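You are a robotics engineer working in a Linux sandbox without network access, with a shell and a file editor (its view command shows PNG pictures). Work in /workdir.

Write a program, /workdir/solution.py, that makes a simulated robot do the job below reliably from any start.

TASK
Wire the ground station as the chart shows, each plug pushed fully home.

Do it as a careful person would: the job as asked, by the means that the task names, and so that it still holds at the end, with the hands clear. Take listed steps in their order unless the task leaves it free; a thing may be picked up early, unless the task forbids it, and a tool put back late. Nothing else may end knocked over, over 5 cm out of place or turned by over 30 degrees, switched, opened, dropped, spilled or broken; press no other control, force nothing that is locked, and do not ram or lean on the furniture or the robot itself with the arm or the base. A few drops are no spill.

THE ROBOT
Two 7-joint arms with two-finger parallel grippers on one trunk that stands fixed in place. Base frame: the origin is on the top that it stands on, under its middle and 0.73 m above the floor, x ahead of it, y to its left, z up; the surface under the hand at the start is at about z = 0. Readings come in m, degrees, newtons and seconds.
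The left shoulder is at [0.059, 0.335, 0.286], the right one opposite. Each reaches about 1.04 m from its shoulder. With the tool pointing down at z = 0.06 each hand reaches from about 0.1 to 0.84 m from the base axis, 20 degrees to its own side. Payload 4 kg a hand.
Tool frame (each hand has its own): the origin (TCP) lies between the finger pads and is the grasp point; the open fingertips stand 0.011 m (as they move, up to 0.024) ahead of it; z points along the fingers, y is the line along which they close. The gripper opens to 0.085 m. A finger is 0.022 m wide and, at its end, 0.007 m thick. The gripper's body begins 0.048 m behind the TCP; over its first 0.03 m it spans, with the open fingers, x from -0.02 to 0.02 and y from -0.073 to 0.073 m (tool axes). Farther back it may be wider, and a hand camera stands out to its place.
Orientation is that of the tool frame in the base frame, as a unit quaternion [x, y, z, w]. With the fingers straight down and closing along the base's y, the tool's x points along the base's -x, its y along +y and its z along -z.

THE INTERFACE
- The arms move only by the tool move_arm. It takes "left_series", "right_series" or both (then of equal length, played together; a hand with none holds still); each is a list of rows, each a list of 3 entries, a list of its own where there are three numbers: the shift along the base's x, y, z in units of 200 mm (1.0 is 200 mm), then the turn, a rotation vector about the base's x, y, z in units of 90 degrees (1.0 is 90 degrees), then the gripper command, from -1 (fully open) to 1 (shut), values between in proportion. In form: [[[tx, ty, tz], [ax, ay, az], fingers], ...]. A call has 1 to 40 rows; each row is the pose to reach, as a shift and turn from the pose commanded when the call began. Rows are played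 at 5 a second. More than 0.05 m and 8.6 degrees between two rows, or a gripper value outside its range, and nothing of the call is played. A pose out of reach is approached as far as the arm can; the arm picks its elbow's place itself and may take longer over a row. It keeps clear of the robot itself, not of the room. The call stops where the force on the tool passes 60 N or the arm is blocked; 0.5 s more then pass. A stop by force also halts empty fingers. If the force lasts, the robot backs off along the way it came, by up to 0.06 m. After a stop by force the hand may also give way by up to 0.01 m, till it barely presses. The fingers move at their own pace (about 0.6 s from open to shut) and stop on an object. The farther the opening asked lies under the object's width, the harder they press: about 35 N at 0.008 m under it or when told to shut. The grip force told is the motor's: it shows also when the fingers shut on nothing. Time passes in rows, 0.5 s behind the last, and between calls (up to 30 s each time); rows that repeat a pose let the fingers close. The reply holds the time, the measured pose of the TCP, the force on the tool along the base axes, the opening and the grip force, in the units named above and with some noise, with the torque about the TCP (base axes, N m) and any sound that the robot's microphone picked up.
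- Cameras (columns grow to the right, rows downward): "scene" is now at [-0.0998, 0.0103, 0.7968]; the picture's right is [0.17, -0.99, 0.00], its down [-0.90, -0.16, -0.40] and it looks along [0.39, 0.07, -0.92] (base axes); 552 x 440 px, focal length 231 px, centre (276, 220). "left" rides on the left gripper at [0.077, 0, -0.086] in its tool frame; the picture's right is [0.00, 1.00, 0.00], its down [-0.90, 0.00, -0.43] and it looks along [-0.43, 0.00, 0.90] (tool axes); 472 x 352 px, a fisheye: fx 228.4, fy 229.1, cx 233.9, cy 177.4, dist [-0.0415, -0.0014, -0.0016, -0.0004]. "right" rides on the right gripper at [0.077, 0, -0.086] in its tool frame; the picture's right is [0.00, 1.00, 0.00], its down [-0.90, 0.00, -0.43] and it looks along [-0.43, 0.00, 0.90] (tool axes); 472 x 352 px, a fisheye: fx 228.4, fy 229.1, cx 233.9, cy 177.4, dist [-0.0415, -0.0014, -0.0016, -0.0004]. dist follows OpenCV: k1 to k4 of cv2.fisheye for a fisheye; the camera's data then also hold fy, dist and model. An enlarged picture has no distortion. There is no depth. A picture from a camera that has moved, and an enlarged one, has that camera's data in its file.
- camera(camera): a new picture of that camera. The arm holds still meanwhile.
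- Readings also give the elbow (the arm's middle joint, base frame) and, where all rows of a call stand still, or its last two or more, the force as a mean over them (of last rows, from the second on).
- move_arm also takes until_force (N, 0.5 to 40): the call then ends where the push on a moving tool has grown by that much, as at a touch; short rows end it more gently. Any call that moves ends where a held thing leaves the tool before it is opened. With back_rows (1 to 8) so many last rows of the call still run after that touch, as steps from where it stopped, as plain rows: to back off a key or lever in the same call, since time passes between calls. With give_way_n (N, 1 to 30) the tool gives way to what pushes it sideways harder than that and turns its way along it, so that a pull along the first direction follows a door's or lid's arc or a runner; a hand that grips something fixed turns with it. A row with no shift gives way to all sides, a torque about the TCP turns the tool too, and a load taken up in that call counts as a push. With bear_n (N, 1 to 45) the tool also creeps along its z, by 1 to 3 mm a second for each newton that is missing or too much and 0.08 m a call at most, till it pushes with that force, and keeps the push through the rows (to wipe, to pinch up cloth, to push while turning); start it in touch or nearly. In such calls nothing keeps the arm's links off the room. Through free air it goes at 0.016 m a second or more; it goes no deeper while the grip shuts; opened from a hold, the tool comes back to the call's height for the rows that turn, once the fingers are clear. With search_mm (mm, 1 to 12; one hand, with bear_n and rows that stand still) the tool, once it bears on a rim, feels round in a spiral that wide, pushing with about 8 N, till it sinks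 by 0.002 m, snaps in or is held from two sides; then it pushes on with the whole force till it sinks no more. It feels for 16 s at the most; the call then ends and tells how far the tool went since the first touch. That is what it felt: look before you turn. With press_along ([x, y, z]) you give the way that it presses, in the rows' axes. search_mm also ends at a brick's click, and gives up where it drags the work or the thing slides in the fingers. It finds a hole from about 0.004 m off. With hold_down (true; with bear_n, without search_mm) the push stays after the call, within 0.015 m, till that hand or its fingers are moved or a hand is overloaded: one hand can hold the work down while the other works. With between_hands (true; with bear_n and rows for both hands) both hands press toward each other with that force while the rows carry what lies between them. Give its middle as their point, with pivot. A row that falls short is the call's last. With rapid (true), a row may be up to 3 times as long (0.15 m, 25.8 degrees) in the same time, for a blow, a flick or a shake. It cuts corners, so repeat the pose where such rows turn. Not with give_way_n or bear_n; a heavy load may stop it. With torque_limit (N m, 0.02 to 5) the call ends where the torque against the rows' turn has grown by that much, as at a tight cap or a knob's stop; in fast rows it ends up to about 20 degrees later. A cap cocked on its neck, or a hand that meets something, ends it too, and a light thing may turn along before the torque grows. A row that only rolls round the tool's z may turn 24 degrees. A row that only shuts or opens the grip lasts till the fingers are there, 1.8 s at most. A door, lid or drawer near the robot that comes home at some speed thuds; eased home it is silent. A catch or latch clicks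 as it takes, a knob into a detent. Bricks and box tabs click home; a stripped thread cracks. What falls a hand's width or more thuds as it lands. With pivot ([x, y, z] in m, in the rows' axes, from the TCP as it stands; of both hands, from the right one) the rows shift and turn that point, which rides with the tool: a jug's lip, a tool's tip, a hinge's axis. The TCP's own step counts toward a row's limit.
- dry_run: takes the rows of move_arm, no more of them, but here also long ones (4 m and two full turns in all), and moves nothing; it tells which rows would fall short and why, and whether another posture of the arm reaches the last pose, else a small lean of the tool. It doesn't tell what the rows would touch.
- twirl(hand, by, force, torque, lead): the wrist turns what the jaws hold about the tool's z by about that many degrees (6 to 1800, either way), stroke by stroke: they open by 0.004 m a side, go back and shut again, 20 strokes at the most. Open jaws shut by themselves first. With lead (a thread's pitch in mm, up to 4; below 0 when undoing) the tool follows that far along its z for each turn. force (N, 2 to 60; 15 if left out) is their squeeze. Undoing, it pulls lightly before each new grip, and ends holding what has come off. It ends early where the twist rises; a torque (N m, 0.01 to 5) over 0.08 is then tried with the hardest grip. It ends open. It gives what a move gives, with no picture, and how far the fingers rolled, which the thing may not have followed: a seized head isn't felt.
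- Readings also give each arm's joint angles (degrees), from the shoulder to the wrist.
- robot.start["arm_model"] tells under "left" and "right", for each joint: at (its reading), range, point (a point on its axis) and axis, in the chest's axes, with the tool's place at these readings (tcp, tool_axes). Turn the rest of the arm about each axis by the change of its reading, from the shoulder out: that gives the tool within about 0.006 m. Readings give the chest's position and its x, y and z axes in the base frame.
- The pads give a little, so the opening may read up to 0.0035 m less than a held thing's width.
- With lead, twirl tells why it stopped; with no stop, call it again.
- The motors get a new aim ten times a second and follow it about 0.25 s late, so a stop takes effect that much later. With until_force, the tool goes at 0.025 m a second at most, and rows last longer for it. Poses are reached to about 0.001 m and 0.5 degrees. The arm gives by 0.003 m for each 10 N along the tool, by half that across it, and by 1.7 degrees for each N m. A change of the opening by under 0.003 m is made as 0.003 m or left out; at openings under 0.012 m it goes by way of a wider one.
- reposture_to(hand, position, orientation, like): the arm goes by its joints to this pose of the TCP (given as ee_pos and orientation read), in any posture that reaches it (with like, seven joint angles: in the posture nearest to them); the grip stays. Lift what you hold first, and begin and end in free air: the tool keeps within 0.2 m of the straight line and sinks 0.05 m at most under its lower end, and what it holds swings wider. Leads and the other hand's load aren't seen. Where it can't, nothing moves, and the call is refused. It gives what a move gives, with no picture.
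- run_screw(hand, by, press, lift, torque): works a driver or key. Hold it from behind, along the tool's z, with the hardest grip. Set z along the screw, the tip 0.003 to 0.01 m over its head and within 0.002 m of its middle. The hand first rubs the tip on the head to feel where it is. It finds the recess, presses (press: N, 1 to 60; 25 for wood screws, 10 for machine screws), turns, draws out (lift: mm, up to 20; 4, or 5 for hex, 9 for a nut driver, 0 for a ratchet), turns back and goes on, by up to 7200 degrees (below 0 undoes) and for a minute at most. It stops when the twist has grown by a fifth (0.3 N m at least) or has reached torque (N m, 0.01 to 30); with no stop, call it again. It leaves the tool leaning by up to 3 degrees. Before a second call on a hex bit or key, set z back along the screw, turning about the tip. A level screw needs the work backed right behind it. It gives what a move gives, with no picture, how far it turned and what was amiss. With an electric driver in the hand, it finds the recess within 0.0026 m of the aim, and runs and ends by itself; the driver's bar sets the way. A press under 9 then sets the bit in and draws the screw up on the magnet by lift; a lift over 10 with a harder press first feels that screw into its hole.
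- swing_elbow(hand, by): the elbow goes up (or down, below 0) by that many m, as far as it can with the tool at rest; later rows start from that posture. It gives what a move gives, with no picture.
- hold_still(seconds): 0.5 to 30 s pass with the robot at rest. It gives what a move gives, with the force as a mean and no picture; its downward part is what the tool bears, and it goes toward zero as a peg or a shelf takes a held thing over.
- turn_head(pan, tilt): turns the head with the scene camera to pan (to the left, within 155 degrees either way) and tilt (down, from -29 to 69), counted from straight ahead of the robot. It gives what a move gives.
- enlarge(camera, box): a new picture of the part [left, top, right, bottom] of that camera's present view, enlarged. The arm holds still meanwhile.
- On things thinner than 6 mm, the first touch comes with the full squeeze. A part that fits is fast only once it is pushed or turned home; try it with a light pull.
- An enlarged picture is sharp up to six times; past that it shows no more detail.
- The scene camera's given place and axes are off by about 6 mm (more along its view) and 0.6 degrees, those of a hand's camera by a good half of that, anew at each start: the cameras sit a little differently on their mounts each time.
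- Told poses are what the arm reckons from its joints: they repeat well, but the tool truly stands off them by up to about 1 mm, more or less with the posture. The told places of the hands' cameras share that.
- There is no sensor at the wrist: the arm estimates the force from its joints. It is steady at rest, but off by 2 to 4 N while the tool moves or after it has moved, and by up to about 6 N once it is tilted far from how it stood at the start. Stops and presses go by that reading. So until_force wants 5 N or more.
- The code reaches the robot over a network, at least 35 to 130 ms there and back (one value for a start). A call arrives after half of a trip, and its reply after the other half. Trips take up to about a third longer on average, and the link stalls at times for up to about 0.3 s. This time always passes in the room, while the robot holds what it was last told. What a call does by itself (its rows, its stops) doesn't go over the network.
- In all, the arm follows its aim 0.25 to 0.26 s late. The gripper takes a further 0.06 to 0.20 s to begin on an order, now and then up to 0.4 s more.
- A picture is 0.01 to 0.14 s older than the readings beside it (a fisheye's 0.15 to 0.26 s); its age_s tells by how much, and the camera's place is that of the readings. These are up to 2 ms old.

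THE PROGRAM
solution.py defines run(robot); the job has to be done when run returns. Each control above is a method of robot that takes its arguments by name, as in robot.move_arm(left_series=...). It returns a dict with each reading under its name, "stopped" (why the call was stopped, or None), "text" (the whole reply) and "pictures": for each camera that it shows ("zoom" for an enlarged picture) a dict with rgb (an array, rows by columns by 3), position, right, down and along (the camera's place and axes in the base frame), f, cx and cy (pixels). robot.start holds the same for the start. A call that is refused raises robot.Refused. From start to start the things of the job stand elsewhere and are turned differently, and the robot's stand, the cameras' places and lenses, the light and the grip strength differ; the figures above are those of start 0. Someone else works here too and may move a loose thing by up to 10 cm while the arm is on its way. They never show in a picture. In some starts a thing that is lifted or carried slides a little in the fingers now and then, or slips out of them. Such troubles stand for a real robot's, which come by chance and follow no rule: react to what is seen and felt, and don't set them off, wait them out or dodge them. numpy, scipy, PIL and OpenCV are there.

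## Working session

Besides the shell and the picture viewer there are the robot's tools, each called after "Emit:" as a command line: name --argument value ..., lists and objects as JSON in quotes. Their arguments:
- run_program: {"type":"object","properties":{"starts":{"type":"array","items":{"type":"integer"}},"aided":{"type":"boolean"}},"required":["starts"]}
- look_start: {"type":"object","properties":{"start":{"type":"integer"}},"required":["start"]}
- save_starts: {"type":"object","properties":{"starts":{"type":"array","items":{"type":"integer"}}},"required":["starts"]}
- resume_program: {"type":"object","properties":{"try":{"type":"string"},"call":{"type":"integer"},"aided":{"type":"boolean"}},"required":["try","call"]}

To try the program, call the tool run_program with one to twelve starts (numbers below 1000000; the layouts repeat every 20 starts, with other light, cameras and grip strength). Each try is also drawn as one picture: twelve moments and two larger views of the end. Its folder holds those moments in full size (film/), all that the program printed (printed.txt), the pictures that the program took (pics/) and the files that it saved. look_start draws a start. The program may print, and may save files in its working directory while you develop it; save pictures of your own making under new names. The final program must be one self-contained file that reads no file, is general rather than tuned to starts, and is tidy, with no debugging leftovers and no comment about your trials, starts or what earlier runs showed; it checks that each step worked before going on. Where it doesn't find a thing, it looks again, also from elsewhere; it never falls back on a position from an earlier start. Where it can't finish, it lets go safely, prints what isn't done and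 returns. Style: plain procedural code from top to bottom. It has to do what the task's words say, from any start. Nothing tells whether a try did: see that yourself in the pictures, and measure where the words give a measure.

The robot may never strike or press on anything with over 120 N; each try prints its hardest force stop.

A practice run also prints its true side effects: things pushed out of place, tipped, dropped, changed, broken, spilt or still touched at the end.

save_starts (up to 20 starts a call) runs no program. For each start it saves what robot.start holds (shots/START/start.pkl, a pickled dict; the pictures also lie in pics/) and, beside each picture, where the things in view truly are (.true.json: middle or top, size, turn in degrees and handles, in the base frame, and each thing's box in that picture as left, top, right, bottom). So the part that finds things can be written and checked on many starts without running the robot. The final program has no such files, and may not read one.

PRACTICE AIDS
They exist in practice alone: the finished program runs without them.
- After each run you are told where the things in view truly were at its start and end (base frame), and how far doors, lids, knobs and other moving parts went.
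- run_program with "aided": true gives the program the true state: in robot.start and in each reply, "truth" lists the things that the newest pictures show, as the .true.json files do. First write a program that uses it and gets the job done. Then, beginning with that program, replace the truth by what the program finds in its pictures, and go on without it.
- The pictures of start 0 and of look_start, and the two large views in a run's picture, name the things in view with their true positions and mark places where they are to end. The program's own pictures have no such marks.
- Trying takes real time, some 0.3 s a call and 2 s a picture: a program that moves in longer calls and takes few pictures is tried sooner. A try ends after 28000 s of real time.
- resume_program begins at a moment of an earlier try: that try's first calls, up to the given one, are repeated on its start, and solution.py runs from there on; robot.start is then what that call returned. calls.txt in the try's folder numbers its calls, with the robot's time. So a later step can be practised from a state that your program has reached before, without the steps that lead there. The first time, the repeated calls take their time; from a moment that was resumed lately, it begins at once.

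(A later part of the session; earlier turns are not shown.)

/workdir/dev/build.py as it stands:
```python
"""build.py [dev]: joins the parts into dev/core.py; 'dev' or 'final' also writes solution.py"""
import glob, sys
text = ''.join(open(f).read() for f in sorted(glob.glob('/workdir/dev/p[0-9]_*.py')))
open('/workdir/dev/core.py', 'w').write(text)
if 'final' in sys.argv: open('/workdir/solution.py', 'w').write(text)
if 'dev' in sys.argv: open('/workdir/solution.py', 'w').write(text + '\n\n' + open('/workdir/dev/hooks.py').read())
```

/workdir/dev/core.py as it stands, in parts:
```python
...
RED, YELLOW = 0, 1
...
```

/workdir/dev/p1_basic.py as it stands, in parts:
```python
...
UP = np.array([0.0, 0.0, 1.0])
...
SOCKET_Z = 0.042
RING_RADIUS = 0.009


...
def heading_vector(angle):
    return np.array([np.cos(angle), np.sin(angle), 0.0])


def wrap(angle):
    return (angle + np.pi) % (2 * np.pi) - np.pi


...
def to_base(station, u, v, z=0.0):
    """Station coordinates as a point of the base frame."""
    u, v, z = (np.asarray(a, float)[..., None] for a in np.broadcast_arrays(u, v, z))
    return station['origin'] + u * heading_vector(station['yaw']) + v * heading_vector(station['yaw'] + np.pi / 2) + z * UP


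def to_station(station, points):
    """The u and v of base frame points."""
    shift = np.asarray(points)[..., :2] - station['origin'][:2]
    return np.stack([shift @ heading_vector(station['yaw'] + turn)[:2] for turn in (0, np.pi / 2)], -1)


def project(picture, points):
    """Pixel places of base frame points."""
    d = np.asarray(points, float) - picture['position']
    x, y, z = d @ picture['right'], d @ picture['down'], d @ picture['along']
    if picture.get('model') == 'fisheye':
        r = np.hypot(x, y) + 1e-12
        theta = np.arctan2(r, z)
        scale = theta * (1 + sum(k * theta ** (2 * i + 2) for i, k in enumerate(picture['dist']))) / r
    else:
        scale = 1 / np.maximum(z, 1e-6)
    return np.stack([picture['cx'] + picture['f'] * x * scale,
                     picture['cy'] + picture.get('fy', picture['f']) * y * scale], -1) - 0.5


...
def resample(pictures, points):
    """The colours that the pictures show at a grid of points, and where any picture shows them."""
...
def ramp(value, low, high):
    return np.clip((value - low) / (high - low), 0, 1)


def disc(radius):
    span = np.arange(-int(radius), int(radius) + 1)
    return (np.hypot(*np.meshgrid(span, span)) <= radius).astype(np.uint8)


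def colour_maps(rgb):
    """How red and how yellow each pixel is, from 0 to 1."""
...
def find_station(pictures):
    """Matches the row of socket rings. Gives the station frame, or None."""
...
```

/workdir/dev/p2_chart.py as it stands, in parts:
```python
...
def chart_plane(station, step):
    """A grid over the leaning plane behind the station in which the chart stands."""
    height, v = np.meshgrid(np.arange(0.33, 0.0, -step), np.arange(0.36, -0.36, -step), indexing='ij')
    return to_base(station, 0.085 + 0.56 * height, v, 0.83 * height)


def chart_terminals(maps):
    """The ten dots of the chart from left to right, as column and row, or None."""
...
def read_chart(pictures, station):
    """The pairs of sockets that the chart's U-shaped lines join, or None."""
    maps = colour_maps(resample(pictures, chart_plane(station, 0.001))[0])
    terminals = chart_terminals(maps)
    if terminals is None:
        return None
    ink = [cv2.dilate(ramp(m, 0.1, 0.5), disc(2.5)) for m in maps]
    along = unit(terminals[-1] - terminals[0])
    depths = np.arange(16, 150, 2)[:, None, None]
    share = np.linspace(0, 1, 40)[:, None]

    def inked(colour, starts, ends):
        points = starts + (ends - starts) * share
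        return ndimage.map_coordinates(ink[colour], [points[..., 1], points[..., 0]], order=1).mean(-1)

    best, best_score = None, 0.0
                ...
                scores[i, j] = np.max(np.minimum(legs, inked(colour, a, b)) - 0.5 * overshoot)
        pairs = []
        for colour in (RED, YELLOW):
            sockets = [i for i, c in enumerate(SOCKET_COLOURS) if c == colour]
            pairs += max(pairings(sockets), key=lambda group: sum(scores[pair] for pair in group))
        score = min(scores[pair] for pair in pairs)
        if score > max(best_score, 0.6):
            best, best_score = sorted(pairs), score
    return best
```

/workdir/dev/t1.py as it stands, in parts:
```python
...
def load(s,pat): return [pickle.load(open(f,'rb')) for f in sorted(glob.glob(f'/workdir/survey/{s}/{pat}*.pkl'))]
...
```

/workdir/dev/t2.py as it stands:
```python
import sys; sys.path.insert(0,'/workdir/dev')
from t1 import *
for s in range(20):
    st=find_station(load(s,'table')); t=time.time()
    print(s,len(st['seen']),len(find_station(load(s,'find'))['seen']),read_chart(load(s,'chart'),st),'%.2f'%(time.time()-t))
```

View /workdir/tmp/a.png

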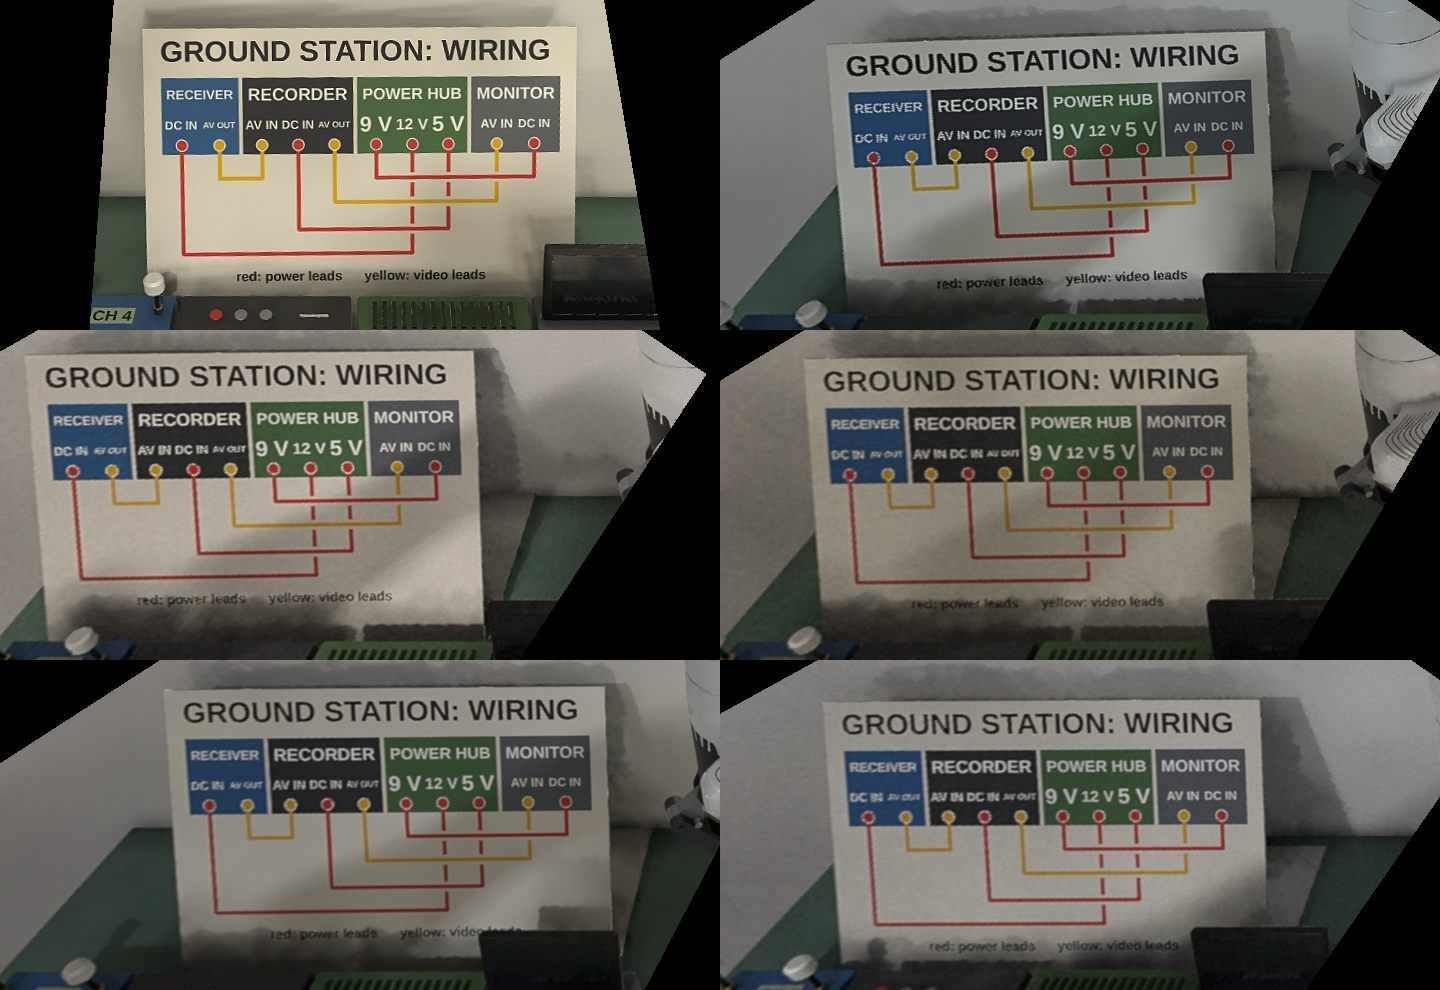

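```bash
cd /workdir && python - <<'E'
s=open('dev/p2_chart.py').read()
s=s.replace('''    maps = colour_maps(resample(pictures, chart_plane(station, 0.001))[0])
    terminals = chart_terminals(maps)
    if terminals is None:
        return None
    ink = [cv2.dilate(ramp(m, 0.1, 0.5), disc(2.5)) for m in maps]
''','''    rgb = resample(pictures, chart_plane(station, 0.001))[0]
    terminals = chart_terminals(colour_maps(rgb))
    if terminals is None:
        return None
    on_paper = cv2.GaussianBlur(rgb, (0, 0), 0.8) / (cv2.medianBlur(rgb.astype(np.uint8), 21) + 1.0)
    ink = [cv2.dilate(ramp(on_paper[..., c] - on_paper[..., c + 1], 0.08, 0.2), disc(2.5)) for c in (RED, YELLOW)]
''')
open('dev/p2_chart.py','w').write(s)
E
python dev/build.py; sed -i 's/    return best$/    return best/' dev/p2_chart.py; python dev/t2.py | cut -c1-60 | sort -k4 | uniq -c -f3
```

```text
      2 13 10 10 [(0, 6), (1, 2), (3, 7), (4, 8), (5, 9)] 0.32
      4 10 10 10 [(0, 6), (1, 2), (3, 7), (4, 8), (5, 9)] 0.33
      7 1 10 10 [(0, 6), (1, 2), (3, 7), (4, 8), (5, 9)] 0.34
      5 0 10 10 [(0, 6), (1, 2), (3, 7), (4, 8), (5, 9)] 0.35
      2 12 10 10 [(0, 6), (1, 2), (3, 7), (4, 8), (5, 9)] 0.36
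```

```bash
cd /workdir && python - <<'E'
import json
T=json.load(open('shots/0/pics/000_scene.true.json'))
for t in T['things'][:4]: print(t)
E
python - <<'E'
s=open('/workdir/dev/p1_basic.py').read()
s=s.replace('''RING_RADIUS = 0.009
''','''
# A plug's measures, from the middle of its body along its pin, and the cord between two boots.
BODY_END, BODY_SIDE, BOOT_END = 0.013, 0.006, -0.023
PIN_LENGTHS = (0.009, 0.013)
CORD_LENGTH = 0.40
''')
open('/workdir/dev/p1_basic.py','w').write(s)
E
cat > dev/p3_leads.py <<'E'


# ---------------------------------------------------------------- plugs and cords in a picture

def top_view(pictures, corner, yaw, shape, step):
    """The pictures redrawn on the table, with yaw pointing up from the far left corner's place."""
    axes = -np.array([heading_vector(yaw), heading_vector(yaw + np.pi / 2)])
    points = corner + step * np.moveaxis(np.indices(shape), 0, -1) @ axes
    rgb, seen = resample(pictures, points)
    maps = colour_maps(rgb)
    light = cv2.GaussianBlur(rgb.max(-1), (0, 0), 0.6)
    around = cv2.blur(light, (int(0.03 / step),) * 2)
    return {'points': points, 'axes': axes, 'step': step, 'eye': np.array(pictures[0]['position']), 'rgb': rgb,
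            'seen': seen, 'maps': maps, 'dark': (1 - ramp(light / (around + 1), 0.45, 0.8)) * (1 - maps.max(0)) * seen}


def view_place(view, points):
    """Row and column at which a top view shows base frame points."""
    corner, eye = view['points'][0, 0], view['eye']
    flat = eye + (points - eye) * ((corner[2] - eye[2]) / (points[..., 2:] - eye[2]))
    return (flat - corner) @ view['axes'].T / view['step']


def view_values(view, layer, points):
    place = view_place(view, np.asarray(points, float))
    return ndimage.map_coordinates(layer, [place[..., 0].ravel(), place[..., 1].ravel()], order=1).reshape(place.shape[:-1])


def plug_parts(eye, points, centre, turn):
    """What the rays from the eye through the points meet: 1 the body, 2 the boot, 3 the cord, else 0."""
    origin, rays = turn.inv().apply(eye - centre), (points - eye) @ turn.as_matrix() + 1e-9
    parts, nearest = np.zeros(points.shape[:-1], int), np.full(points.shape[:-1], np.inf)
    for part, back, front, side in ((1, -BODY_END, BODY_END, 0.0056), (2, -0.018, -BODY_END, 0.0042),
                                    (2, BOOT_END, -0.018, 0.003), (3, -0.03, BOOT_END, 0.0018)):
        a, b = (np.array([back, -side, -side]) - origin) / rays, (np.array([front, side, side]) - origin) / rays
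        enter, leave = np.minimum(a, b).max(-1), np.maximum(a, b).min(-1)
        hit = (enter < leave) & (enter < nearest)
        parts[hit], nearest[hit] = part, enter[hit]
    return parts


def fit_plug(view, colour, centre, headings, slack):
    """The best match of a plug's outline within slack of the centre, as a plug with its score."""
    half, spare = int(0.034 / view['step']), int(slack / view['step'])
    place = np.round(view_place(view, centre)).astype(int)
    window = np.moveaxis(np.indices((2 * half + 1,) * 2) - half + place[:, None, None], 0, -1)
    points = view['points'][0, 0] + view['step'] * window @ view['axes']
    tint, dark = (cv2.getRectSubPix(layer.astype(np.float32), (2 * (half + spare) + 1,) * 2, place[::-1].astype(float))
                  for layer in (view['maps'][colour], view['dark']))
    best = {'score': -np.inf}
    for heading in headings:
        parts = plug_parts(view['eye'], points, centre, Rotation.from_euler('z', heading))
        body, boot, cord = ((parts == part).astype(np.float32) for part in (1, 2, 3))
        rim = cv2.dilate(body, disc(0.003 / view['step'])) * (parts == 0)
        weights = (0.75 * body / body.sum() + 0.1 * cord / cord.sum() - 0.3 * boot / boot.sum() - 0.45 * rim / rim.sum())
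        scores = (cv2.matchTemplate(tint, weights.astype(np.float32), cv2.TM_CCORR)
                  + cv2.matchTemplate(dark, 0.15 * boot / boot.sum(), cv2.TM_CCORR))
        at = np.unravel_index(scores.argmax(), scores.shape)
        if scores[at] > best['score']:
            scale = (view['eye'][2] - centre[2]) / (view['eye'][2] - points[0, 0, 2])
            best = {'score': float(scores[at]), 'colour': colour, 'heading': wrap(heading), 'socket': None,
                    'centre': centre + scale * view['step'] * (np.array(at) - spare) @ view['axes']}
    return best


def loose_plugs(view, allowed, least=0.5):
    """The plugs that lie on the allowed part of a top view, the clearest first."""
    found = []
    for colour in (RED, YELLOW):
        mask = ((view['maps'][colour] > 0.45) & allowed).astype(np.uint8)
        thickness = cv2.GaussianBlur(cv2.distanceTransform(mask, cv2.DIST_L2, 5), (0, 0), 0.002 / view['step']) * view['step']
        while thickness.max() > 0.0031 and len(found) < 60:
            at = np.unravel_index(thickness.argmax(), thickness.shape)
            ray = view['points'][at] - view['eye']
            centre = view['eye'] + ray * (BODY_SIDE - view['eye'][2]) / ray[2]
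            plug = fit_plug(view, colour, centre, np.radians(np.arange(0, 360, 15)), 0.009)
            if plug['score'] > least - 0.15:
                plug = fit_plug(view, colour, plug['centre'], plug['heading'] + np.radians(np.arange(-10, 11, 2)), 0.003)
            found.append(plug)
            cv2.circle(thickness, (int(at[1]), int(at[0])), int(0.01 / view['step']), 0, -1)
    plugs = []
    for plug in sorted(found, key=lambda p: -p['score']):
        if plug['score'] > least and not any(overlap(plug, other) for other in plugs):
            plugs.append(plug)
    return plugs


def overlap(plug, other):
    along, across, _ = Rotation.from_euler('z', -other['heading']).apply(plug['centre'] - other['centre'])
    return plug['colour'] == other['colour'] and abs(along) < 0.021 and abs(across) < 0.009


def boot_of(plug):
    return plug['centre'] + BOOT_END * heading_vector(plug['heading'])


def cord_height(plug, run):
    """How high a cord hangs at that distance from the plug's boot."""
    return 0.003 + (plug['centre'][2] - 0.003) * np.cos(np.pi / 2 * np.minimum(run / 0.13, 1)) ** 2


def follow_cord(view, plug, others, step=0.006, width=350):
    """Beam search along a plug's cord. Gives cost and path to each of the others, and the best path of all."""
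    own, covering = view['maps'][plug['colour']], view['maps'][1 - plug['colour']]
    layer = np.maximum(np.minimum(1.15 * cv2.GaussianBlur(own, (0, 0), 1.0), 1), 0.6 * np.maximum(covering, ~view['seen']))
    bends = np.radians([-30, -22, -16, -11, -7, -4, -2, 0, 2, 4, 7, 11, 16, 22, 30])
    angle = plug['heading'] + np.pi + np.radians(np.arange(-12, 13, 6))
    paths, cost, bend = np.tile(boot_of(plug), (len(angle), 1, 1)), np.zeros(len(angle)), np.zeros(len(angle))
    joins, open_path = [(np.inf, None)] * len(others), None
    for count in range(1, int((CORD_LENGTH + 0.05) / step)):
        parent, turn = np.repeat(np.arange(len(cost)), len(bends)), np.tile(bends, len(cost))
        angle, last = angle[parent] + turn, paths[parent, -1]
        rise = cord_height(plug, count * step) - cord_height(plug, (count - 1) * step)
        point = last + np.sqrt(step ** 2 - rise ** 2) * np.stack([np.cos(angle), np.sin(angle), 0 * angle], -1) + rise * UP
        support = view_values(view, layer, np.stack([point, (point + last) / 2])).mean(0)
        cost = cost[parent] + 2 * (1 - support) ** 2 + (turn / 0.5) ** 2 + ((turn - bend[parent]) / 0.3) ** 2
        order = np.argsort(cost)
        cells = np.round(np.column_stack([point[order, :2] / 0.0015, angle[order] / 0.09])).astype(np.int64)
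        keep = order[np.sort(np.unique(cells @ [1, 4096, 4096 ** 2], return_index=True)[1])[:width]]
        paths = np.concatenate([paths[parent[keep]], point[keep, None]], 1)
        angle, cost, bend = angle[keep], cost[keep], turn[keep]
        if count == int(CORD_LENGTH / step):
            open_path = paths[0]
        for k, other in enumerate(others):
            gap = (view_place(view, boot_of(other)) - view_place(view, paths[:, -1])) * view['step'] @ view['axes']
            along, across, _ = Rotation.from_euler('z', -other['heading']).apply(gap).T
            loose = plug['socket'] is None and other['socket'] is None
            stretch = (count * step + along - CORD_LENGTH) / (0.008 if loose else 0.016)
            total = (cost + (across / 0.003) ** 2 + (np.maximum(np.abs(along) - step / 2, 0) / 0.002) ** 2
                     + (wrap(angle - other['heading']) / 0.4) ** 2 + 4 * np.log1p(stretch ** 2 / 4)
                     + 2 * np.maximum(CORD_LENGTH / step - count, 0) ** 0.5)
            if total.min() < joins[k][0]:
                joins[k] = (total.min(), np.vstack([paths[total.argmin()], boot_of(other)]))
    return joins, open_path
E
python dev/build.py && cat > dev/t3.py <<'E'
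import sys; sys.path.insert(0,'/workdir/dev')
from t1 import *
def truth(s):
    T=json.load(open(f'/workdir/shots/{s}/pics/000_scene.true.json'))['things']
    return T
ims=[]
for s in map(int,sys.argv[1:]) if sys.argv[1:] else range(20):
    pics=load(s,'table'); st=find_station(pics); t=time.time()
    view=top_view(pics,to_base(st,0.06,0.44,0.004),st['yaw'],(420,900),0.001)
    uv=to_station(st,view['points'])
    plugs=loose_plugs(view,(uv[...,0]<-0.004)&(uv[...,1]>-0.39),0.2); t1=time.time()-t
    print(s,len(plugs),np.round([p['score'] for p in plugs],2),'%.1fs'%t1)
    plugs=[p for p in plugs if p['score']>0.5]
    im=np.clip(view['rgb']*110/np.median(view['rgb'][...,1]),0,255).astype(np.uint8)[...,::-1].copy()
    out=[]
    for p in plugs:
        others=[q for q in plugs if q is not p and q['colour']==p['colour']]
        joins,_=follow_cord(view,p,others); o=np.argsort([j[0] for j in joins]); path=joins[o[0]][1]
        L=np.linalg.norm(np.diff(path[:-2],axis=0),axis=1).sum()+np.linalg.norm(path[-1]-path[-3])
        out.append('%.1f/%.0f(%.0f)'%(joins[o[0]][0],min(joins[o[1]][0],99),L*1000))
        cv2.polylines(im,[np.round(view_place(view,path)[:,::-1]).astype(np.int32)],False,(255,255,255))
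        cv2.arrowedLine(im,*[tuple(np.round(view_place(view,q)[::-1]).astype(int)) for q in (p['centre'],p['centre']+0.03*heading_vector(p['heading']))],(255,0,0))
    print('    ',' '.join(out),'%.1fs'%(time.time()-t-t1)); ims.append(im[40:380])
if len(ims)%2: ims.append(0*ims[0])
cv2.imwrite('tmp/a.png',np.vstack([np.hstack(ims[i:i+2]) for i in range(0,min(len(ims),10),2)]))
E
python dev/t3.py
```

```text
{'name': 'power lead', 'centre': [0.204, 0.091, 0.003], 'corners': [[0.191, 0.29, 0.006], [0.217, -0.109, 0.006], [0.217, -0.109, 0.006], [0.191, 0.29, 0.006]], 'top_z': 0.006, 'box': [214, 221, 322, 233]}
{'name': 'power plug', 'centre': [0.19, 0.311, 0.006], 'size': [0.012, 0.012, 0.045], 'yaw': -36.0, 'tilt': 90, 'foot_top_z': [0.0, 0.012], 'box': [202, 219, 214, 223]}
{'name': 'power plug', 'centre': [0.218, -0.13, 0.006], 'size': [0.012, 0.012, 0.045], 'yaw': -29.0, 'tilt': 90, 'foot_top_z': [0.0, 0.012], 'box': [322, 231, 334, 236]}
{'name': 'video lead', 'centre': [0.243, -0.014, 0.003], 'corners': [[0.217, 0.184, 0.006], [0.239, -0.213, 0.006], [0.239, -0.213, 0.006], [0.217, 0.184, 0.006]], 'top_z': 0.006, 'box': [244, 218, 351, 232]}
0 10 [0.84 0.83 0.83 0.83 0.83 0.79 0.79 0.77 0.75 0.71] 2.4s
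     0.8/99(401) 0.9/99(401) 0.9/99(401) 0.6/99(401) 0.9/99(400) 1.9/99(400) 1.8/99(400) 1.5/99(400) 2.4/99(400) 1.9/99(400) 1.5s
1 11 [0.85 0.82 0.82 0.81 0.79 0.79 0.74 0.72 0.71 0.65 0.5 ] 3.0s
     1.6/99(401) 2.0/30(400) 0.9/99(400) 1.5/29(401) 2.1/99(400) 5.4/71(400) 2.3/99(398) 4.1/24(400) 5.0/25(400) 4.5/99(398) 1.4s
2 12 [0.84 0.84 0.83 0.81 0.79 0.79 0.78 0.78 0.76 0.75 0.33 0.31] 2.7s
     2.6/22(395) 2.2/99(397) 3.5/99(396) 3.1/18(396) 2.5/22(396) 2.9/9(396) 2.5/9(396) 2.7/18(396) 3.3/55(395) 3.9/99(396) 1.4s
3 10 [0.84 0.84 0.84 0.82 0.82 0.81 0.81 0.79 0.78 0.69] 2.3s
     4.0/99(393) 3.3/99(393) 3.4/99(393) 2.7/99(394) 3.0/99(393) 4.7/80(393) 4.8/99(392) 4.7/99(391) 4.6/99(392) 2.9/99(394) 1.4s
4 15 [0.83 0.82 0.81 0.79 0.78 0.77 0.76 0.75 0.73 0.71 0.55 0.41 0.4  0.39
 0.36] 3.3s
     2.4/27(405) 2.5/53(405) 1.0/5(404) 1.1/5(404) 1.2/5(405) 6.0/26(402) 0.8/37(404) 0.7/6(404) 6.1/39(402) 0.9/27(403) 38.6/80(92) 1.6s
5 10 [0.9  0.85 0.84 0.83 0.83 0.82 0.82 0.8  0.79 0.79] 2.6s
     1.7/99(399) 0.3/99(399) 0.7/99(399) 2.8/99(396) 0.7/18(400) 2.4/99(398) 2.3/11(399) 2.7/99(398) 2.5/18(397) 2.8/10(397) 1.4s
6 10 [0.89 0.88 0.86 0.84 0.82 0.8  0.8  0.8  0.79 0.78] 2.7s
     1.0/99(403) 1.6/38(406) 2.1/99(406) 1.2/99(405) 0.6/34(404) 0.8/74(406) 1.2/99(406) 1.5/99(404) 0.6/99(404) 0.8/99(405) 1.5s
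7 12 [0.85 0.85 0.82 0.82 0.81 0.81 0.79 0.78 0.75 0.73 0.33 0.33] 3.1s
     2.5/99(396) 2.5/99(396) 2.7/25(395) 2.6/57(395) 4.4/99(395) 2.7/25(395) 6.1/99(395) 2.9/73(394) 4.8/99(395) 5.4/99(395) 1.4s
8 10 [0.82 0.8  0.79 0.79 0.78 0.77 0.77 0.73 0.73 0.71] 2.2s
     5.8/33(388) 5.0/99(389) 5.0/33(389) 5.1/99(389) 7.5/99(388) 8.0/99(387) 5.4/99(388) 7.0/55(386) 8.4/99(388) 7.5/99(386) 1.4s
9 10 [0.86 0.85 0.84 0.84 0.81 0.79 0.79 0.76 0.75 0.7 ] 2.5s
     0.5/99(402) 0.7/99(401) 0.8/99(402) 1.0/99(403) 2.0/47(403) 1.2/99(402) 0.8/99(403) 2.0/69(403) 1.1/99(402) 1.1/99(402) 1.3s
10 10 [0.83 0.82 0.82 0.8  0.8  0.79 0.74 0.72 0.71 0.7 ] 2.4s
     2.4/74(397) 3.0/99(395) 2.7/30(397) 3.2/99(397) 2.3/30(396) 3.2/99(396) 2.6/99(395) 2.6/99(397) 3.1/99(396) 3.5/99(396) 1.3s
11 10 [0.89 0.86 0.86 0.84 0.83 0.81 0.8  0.79 0.77 0.77] 2.3s
     1.5/99(400) 1.0/99(400) 0.7/99(400) 0.4/99(400) 2.7/99(400) 0.7/99(400) 2.2/99(399) 2.5/99(399) 2.4/99(398) 2.6/99(398) 1.3s
12 10 [0.84 0.83 0.82 0.82 0.79 0.79 0.77 0.74 0.74 0.73] 2.4s
     4.2/99(391) 4.1/99(391) 4.3/99(391) 4.4/99(391) 4.2/99(391) 4.4/99(391) 12.5/99(390) 12.0/99(390) 13.4/99(391) 13.2/99(391) 1.4s
13 10 [0.84 0.84 0.83 0.8  0.79 0.77 0.76 0.76 0.74 0.67] 2.3s
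     0.5/99(402) 4.0/99(399) 1.2/99(400) 0.6/99(402) 5.2/99(397) 1.4/99(400) 1.7/99(400) 2.6/99(399) 0.7/99(400) 2.2/99(400) 1.3s
14 10 [0.83 0.82 0.81 0.81 0.79 0.78 0.78 0.72 0.7  0.63] 2.4s
     2.5/99(396) 3.1/99(396) 2.9/99(394) 2.7/99(396) 3.7/99(395) 3.3/99(395) 2.4/99(395) 3.2/99(394) 3.2/99(395) 4.0/99(395) 1.3s
15 10 [0.84 0.83 0.82 0.81 0.8  0.8  0.79 0.78 0.75 0.7 ] 2.3s
     0.8/99(401) 1.0/99(402) 1.4/99(401) 1.2/99(402) 1.3/99(401) 2.9/99(400) 1.8/99(401) 0.9/99(401) 2.0/99(402) 2.2/99(401) 1.3s
16 10 [0.85 0.83 0.81 0.78 0.77 0.76 0.76 0.73 0.69 0.67] 2.2s
     3.3/99(395) 3.4/99(394) 7.9/80(392) 7.7/99(391) 6.8/99(391) 4.0/99(394) 7.7/34(393) 4.2/99(392) 7.6/99(391) 6.6/99(391) 1.3s
17 10 [0.86 0.82 0.82 0.81 0.81 0.79 0.77 0.69 0.63 0.61] 2.5s
     0.7/99(400) 0.7/99(400) 1.8/99(399) 1.1/99(400) 0.9/99(400) 1.0/99(400) 2.8/72(400) 2.9/22(399) 4.1/22(402) 4.8/99(401) 1.4s
18 10 [0.81 0.8  0.78 0.78 0.77 0.75 0.75 0.74 0.72 0.71] 2.3s
     2.9/99(394) 2.4/99(394) 2.6/99(393) 4.8/99(394) 3.9/99(394) 4.3/99(393) 6.5/99(394) 4.6/99(392) 7.6/99(393) 6.9/99(392) 1.4s
19 10 [0.86 0.82 0.8  0.8  0.79 0.79 0.75 0.75 0.74 0.73] 2.5s
     3.7/99(394) 4.8/28(394) 3.8/99(394) 5.3/99(394) 3.8/28(394) 4.1/89(392) 13.2/99(392) 12.2/99(393) 13.1/99(392) 12.6/99(394) 1.4s
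```

```bash
cd /workdir && cut -c1-260 runs/009_start3/log.txt | sed -E 's/F \[[^]]*\]//; s/ w 0\.[0-9]+ [-0-9.]+//' | head -50; python - <<'E'
import pickle,numpy as np
for s in (3,5,6,9,11,15,18,1,2):
    r=pickle.load(open(f'shots/{s}/start.pkl','rb'))
    print(s,*[(r[h+'_ee_pos'],r[h+'_orientation'],r[h+'_joint angles']) for h in('left','right')])
print([j['range'] for j in r['arm_model']['left']['joints']] if 'joints' in r['arm_model']['left'] else r['arm_model']['left'])
E
```

```text
[2.5, 21.8, 37.6, 89.8, -13.7, 73.1, -142.9] [52.1, 25.5, 2.4, 69.2, -1.0, 85.4, 130.1]
go right 7 rows t 2.1 [0.2201, -0.1698, 0.2794] [0.175, 0.985, 0.002, 0.001]  J [47.8, -9.4, 2.6, 120.3, 0.5, 68.9, 114.4] None real 1.2
go left 4 rows t 3.6 [0.3495, 0.4194, 0.2499] [0.0, 1.0, -0.001, 0.002]  J [16.7, 2.8, 36.2, 115.5, -2.0, 62.1, -159.6] None real 0.8
flip left [16.7, 2.8, 36.2, 115.5, -2.0, 62.1, -159.6] [51.5, 4.9, 75.0, 116.2, 174.4, -62.2, 26.0] 17.5 None
go left 8 rows t 19.8 [0.5297, 0.4902, 0.0695] [-0.383, 0.924, -0.001, -0.001]  J [14.1, 53.1, 58.3, 95.7, 129.2, -61.7, 15.3] None real 1.7
      elbow [0.392, 0.2549, 0.534] [190.0, -200.0]
go left 14 rows t 24.0 [0.6097, 0.3096, 0.0712] [0.382, 0.924, 0.0, -0.003]  J [23.1, 50.9, 38.8, 82.8, 145.5, -58.7, 68.4] None real 2.2
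      elbow [0.3649, 0.2072, 0.548] [120.0, -260.0]
go left 14 rows t 28.1 [0.32, 0.06, 0.0694] [0.924, 0.383, -0.002, 0.0]  J [62.2, 31.5, 22.5, 119.1, 158.3, -33.3, 110.7] None real 3.3
      elbow [0.169, 0.1361, 0.643] [80.0, -330.0]
go left 14 rows t 31.6 [0.2601, -0.03, 0.0702] [0.383, 0.924, 0.003, 0.002]  J [92.8, 40.5, 47.2, 112.7, 138.6, -45.3, 23.5] None real 2.0
      elbow [0.0541, 0.0529, 0.603] [180.0, -110.0]
go left 14 rows t 35.0 [0.1506, 0.0399, 0.0695] [0.924, 0.383, 0.0, -0.003]  J [90.2, 26.0, 23.1, 131.8, 157.0, -26.2, 86.6] None real 2.1
      elbow [0.0649, 0.1429, 0.6629] [100.0, -170.0]
go left 14 rows t 38.4 [0.4496, 0.1506, 0.0703] [0.383, 0.924, 0.001, 0.0]  J [55.5, 41.8, 46.7, 109.3, 138.9, -47.3, 58.5] None real 1.8
      elbow [0.227, 0.1001, 0.596] [150.0, -260.0]
go left 14 rows t 41.9 [0.3495, 0.3896, 0.0701] [-0.381, 0.925, 0.002, 0.0]  J [35.8, 40.2, 68.8, 134.3, 122.7, -45.3, 30.1] None real 2.0
      elbow [0.2889, 0.1761, 0.6041] [200.0, -230.0]
go left 14 rows t 45.5 [0.421, 0.1091, 0.0962] [0.385, 0.923, -0.007, 0.005]  J [63.4, 38.1, 48.6, 110.1, 141.0, -49.1, 51.3] stopped in row 14 (left hand): the force on the tool passed its limit at 64 N (the readings are from a
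     ['stops so far: 1, the hardest at 64 N', 'stopped in row 14 (left hand): the force on the tool passed its limit at 64 N (the readings are from after the stop); the commanded pose is now the measured one']
      elbow [0.1848, 0.0979, 0.6141] [150.0, -230.0]
go left 13 rows t 48.8 [0.2992, 0.5507, 0.2598] [-0.341, 0.94, -0.002, 0.0]  J [26.0, 18.2, 87.8, 111.4, 160.4, -69.2, 29.1] None real 2.2
     ['stops so far: 1, the hardest at 64 N']
      elbow [0.1888, 0.2799, 0.6841]
{'stopped': None, 'text': 'left hand would fall short: row 2, 3, 5 (row 2: joint 4 at its end (1 is at the shoulder); short by 0.112 m and 0.0 degrees; no clear posture reaches the last pose from here; it does with the tool turned by [-15.0, 0.0, 0.0] degrees 
3 ([0.4633, 0.5059, 0.2728], [0.0, 1.0, 0.0, 0.0], [2.5, 21.8, 37.6, 89.8, -13.7, 73.1, -142.9]) ([0.3724, 0.0535, 0.3309], [0.0, 1.0, 0.0, 0.0], [52.1, 25.5, 2.4, 69.2, -1.0, 85.4, 130.1])
5 ([0.4104, 0.6079, 0.3077], [0.0, 1.0, 0.0, 0.0], [-23.5, 19.8, 21.8, 83.2, -7.4, 78.4, -134.4]) ([0.3727, 0.0489, 0.254], [0.001, 1.0, 0.0, 0.0], [47.2, 27.4, -4.9, 80.5, 2.3, 72.2, 127.7])
6 ([0.419, 0.4998, 0.2846], [0.0, 1.0, 0.0, 0.0], [1.2, 14.7, 34.3, 96.0, -8.6, 72.0, -145.1]) ([0.3757, 0.0023, 0.2944], [-0.001, 1.0, 0.001, 0.0], [46.3, 21.3, 0.1, 82.3, 0.0, 76.3, 133.9])
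9 ([0.4004, 0.4825, 0.3288], [0.0, 1.0, 0.0, 0.0], [19.5, 11.3, 53.9, 94.0, -9.3, 79.4, -144.4]) ([0.3754, 0.0295, 0.2731], [0.0, 1.0, 0.001, 0.0], [48.3, 24.6, -0.4, 81.2, 0.1, 74.1, 131.3])
11 ([0.4446, 0.6117, 0.2591], [0.0, 1.0, -0.001, 0.0], [-21.8, 25.7, 22.5, 83.7, -10.0, 72.6, -134.7]) ([0.3695, 0.0695, 0.2323], [0.0, 1.0, 0.0, 0.0], [52.9, 30.0, 1.4, 80.2, -0.7, 69.8, 128.5])
15 ([0.363, 0.5123, 0.3446], [-0.001, 1.0, 0.001, 0.0], [-1.6, 5.8, 33.4, 94.2, -3.2, 80.9, -144.7]) ([0.37, 0.0669, 0.2868], [-0.001, 1.0, 0.001, 0.0], [52.0, 27.6, 0.3, 73.9, -0.2, 78.4, 128.5])
18 ([0.4397, 0.5579, 0.2873], [0.0, 1.0, 0.0, 0.0], [-9.1, 20.7, 31.6, 87.2, -11.1, 75.2, -138.2]) ([0.3723, 0.0563, 0.2896], [0.0, 1.0, 0.001, 0.001], [51.6, 26.5, 1.1, 75.1, -0.5, 78.3, 129.5])
1 ([0.4253, 0.1748, 0.2532], [0.0, 1.0, 0.0, 0.0], [-8.8, 20.5, -42.8, 97.9, 14.9, 67.5, 142.0]) ([0.4963, -0.2222, 0.2776], [0.0, 1.0, 0.0, 0.001], [-19.5, 29.6, -53.3, 85.2, 24.0, 77.1, 144.6])
2 ([0.4215, 0.1843, 0.3359], [-0.001, 1.0, 0.0, 0.0], [-2.1, 13.2, -30.5, 88.0, 6.8, 80.6, 151.1]) ([0.4925, -0.2309, 0.3142], [0.001, 1.0, 0.0, 0.001], [-26.2, 32.4, -67.0, 81.0, 29.7, 85.6, 140.4])
{'at': [-2.13, 13.24, -30.53, 88.03, 6.78, 80.58, 151.11], 'range': [[-175.0, 175.0], [-126.0, 126.0], [-175.0, 175.0], [2.0, 145.0], [-175.0, 175.0], [-117.0, 117.0], [-175.0, 175.0]], 'point': [[0.06, 0.33, -0.1283], [0.0598, 0.3354, 0.0], [0.1077, 0.3435, 0.2048], [0.1529, 0.3397, 0.4104], [0.3301, 0.2349, 0.377], [0.4216, 0.1844, 0.3596], [0.4215, 0.1843, 0.1922]], 'axis': [[0.0, 0.0, -1.0], [-0.0372, 0.9993, 0.0], [0.2289, 0.0085, 0.9734], [0.462, 0.8792, -0.1163], [0.8642, -0.4758, -0.1637], [0.4823, 0.876, 0.0002], [0.0001, 0.0001, -1.0]], 'slides': [False, False, False, False, False, False, False], 'tcp': [0.4215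, 0.1843, 0.0501], 'tool_axes': [[-1.0, -0.0009, -0.0001], [-0.0009, 1.0, 0.0001], [0.0001, 0.0001, -1.0]]}
```

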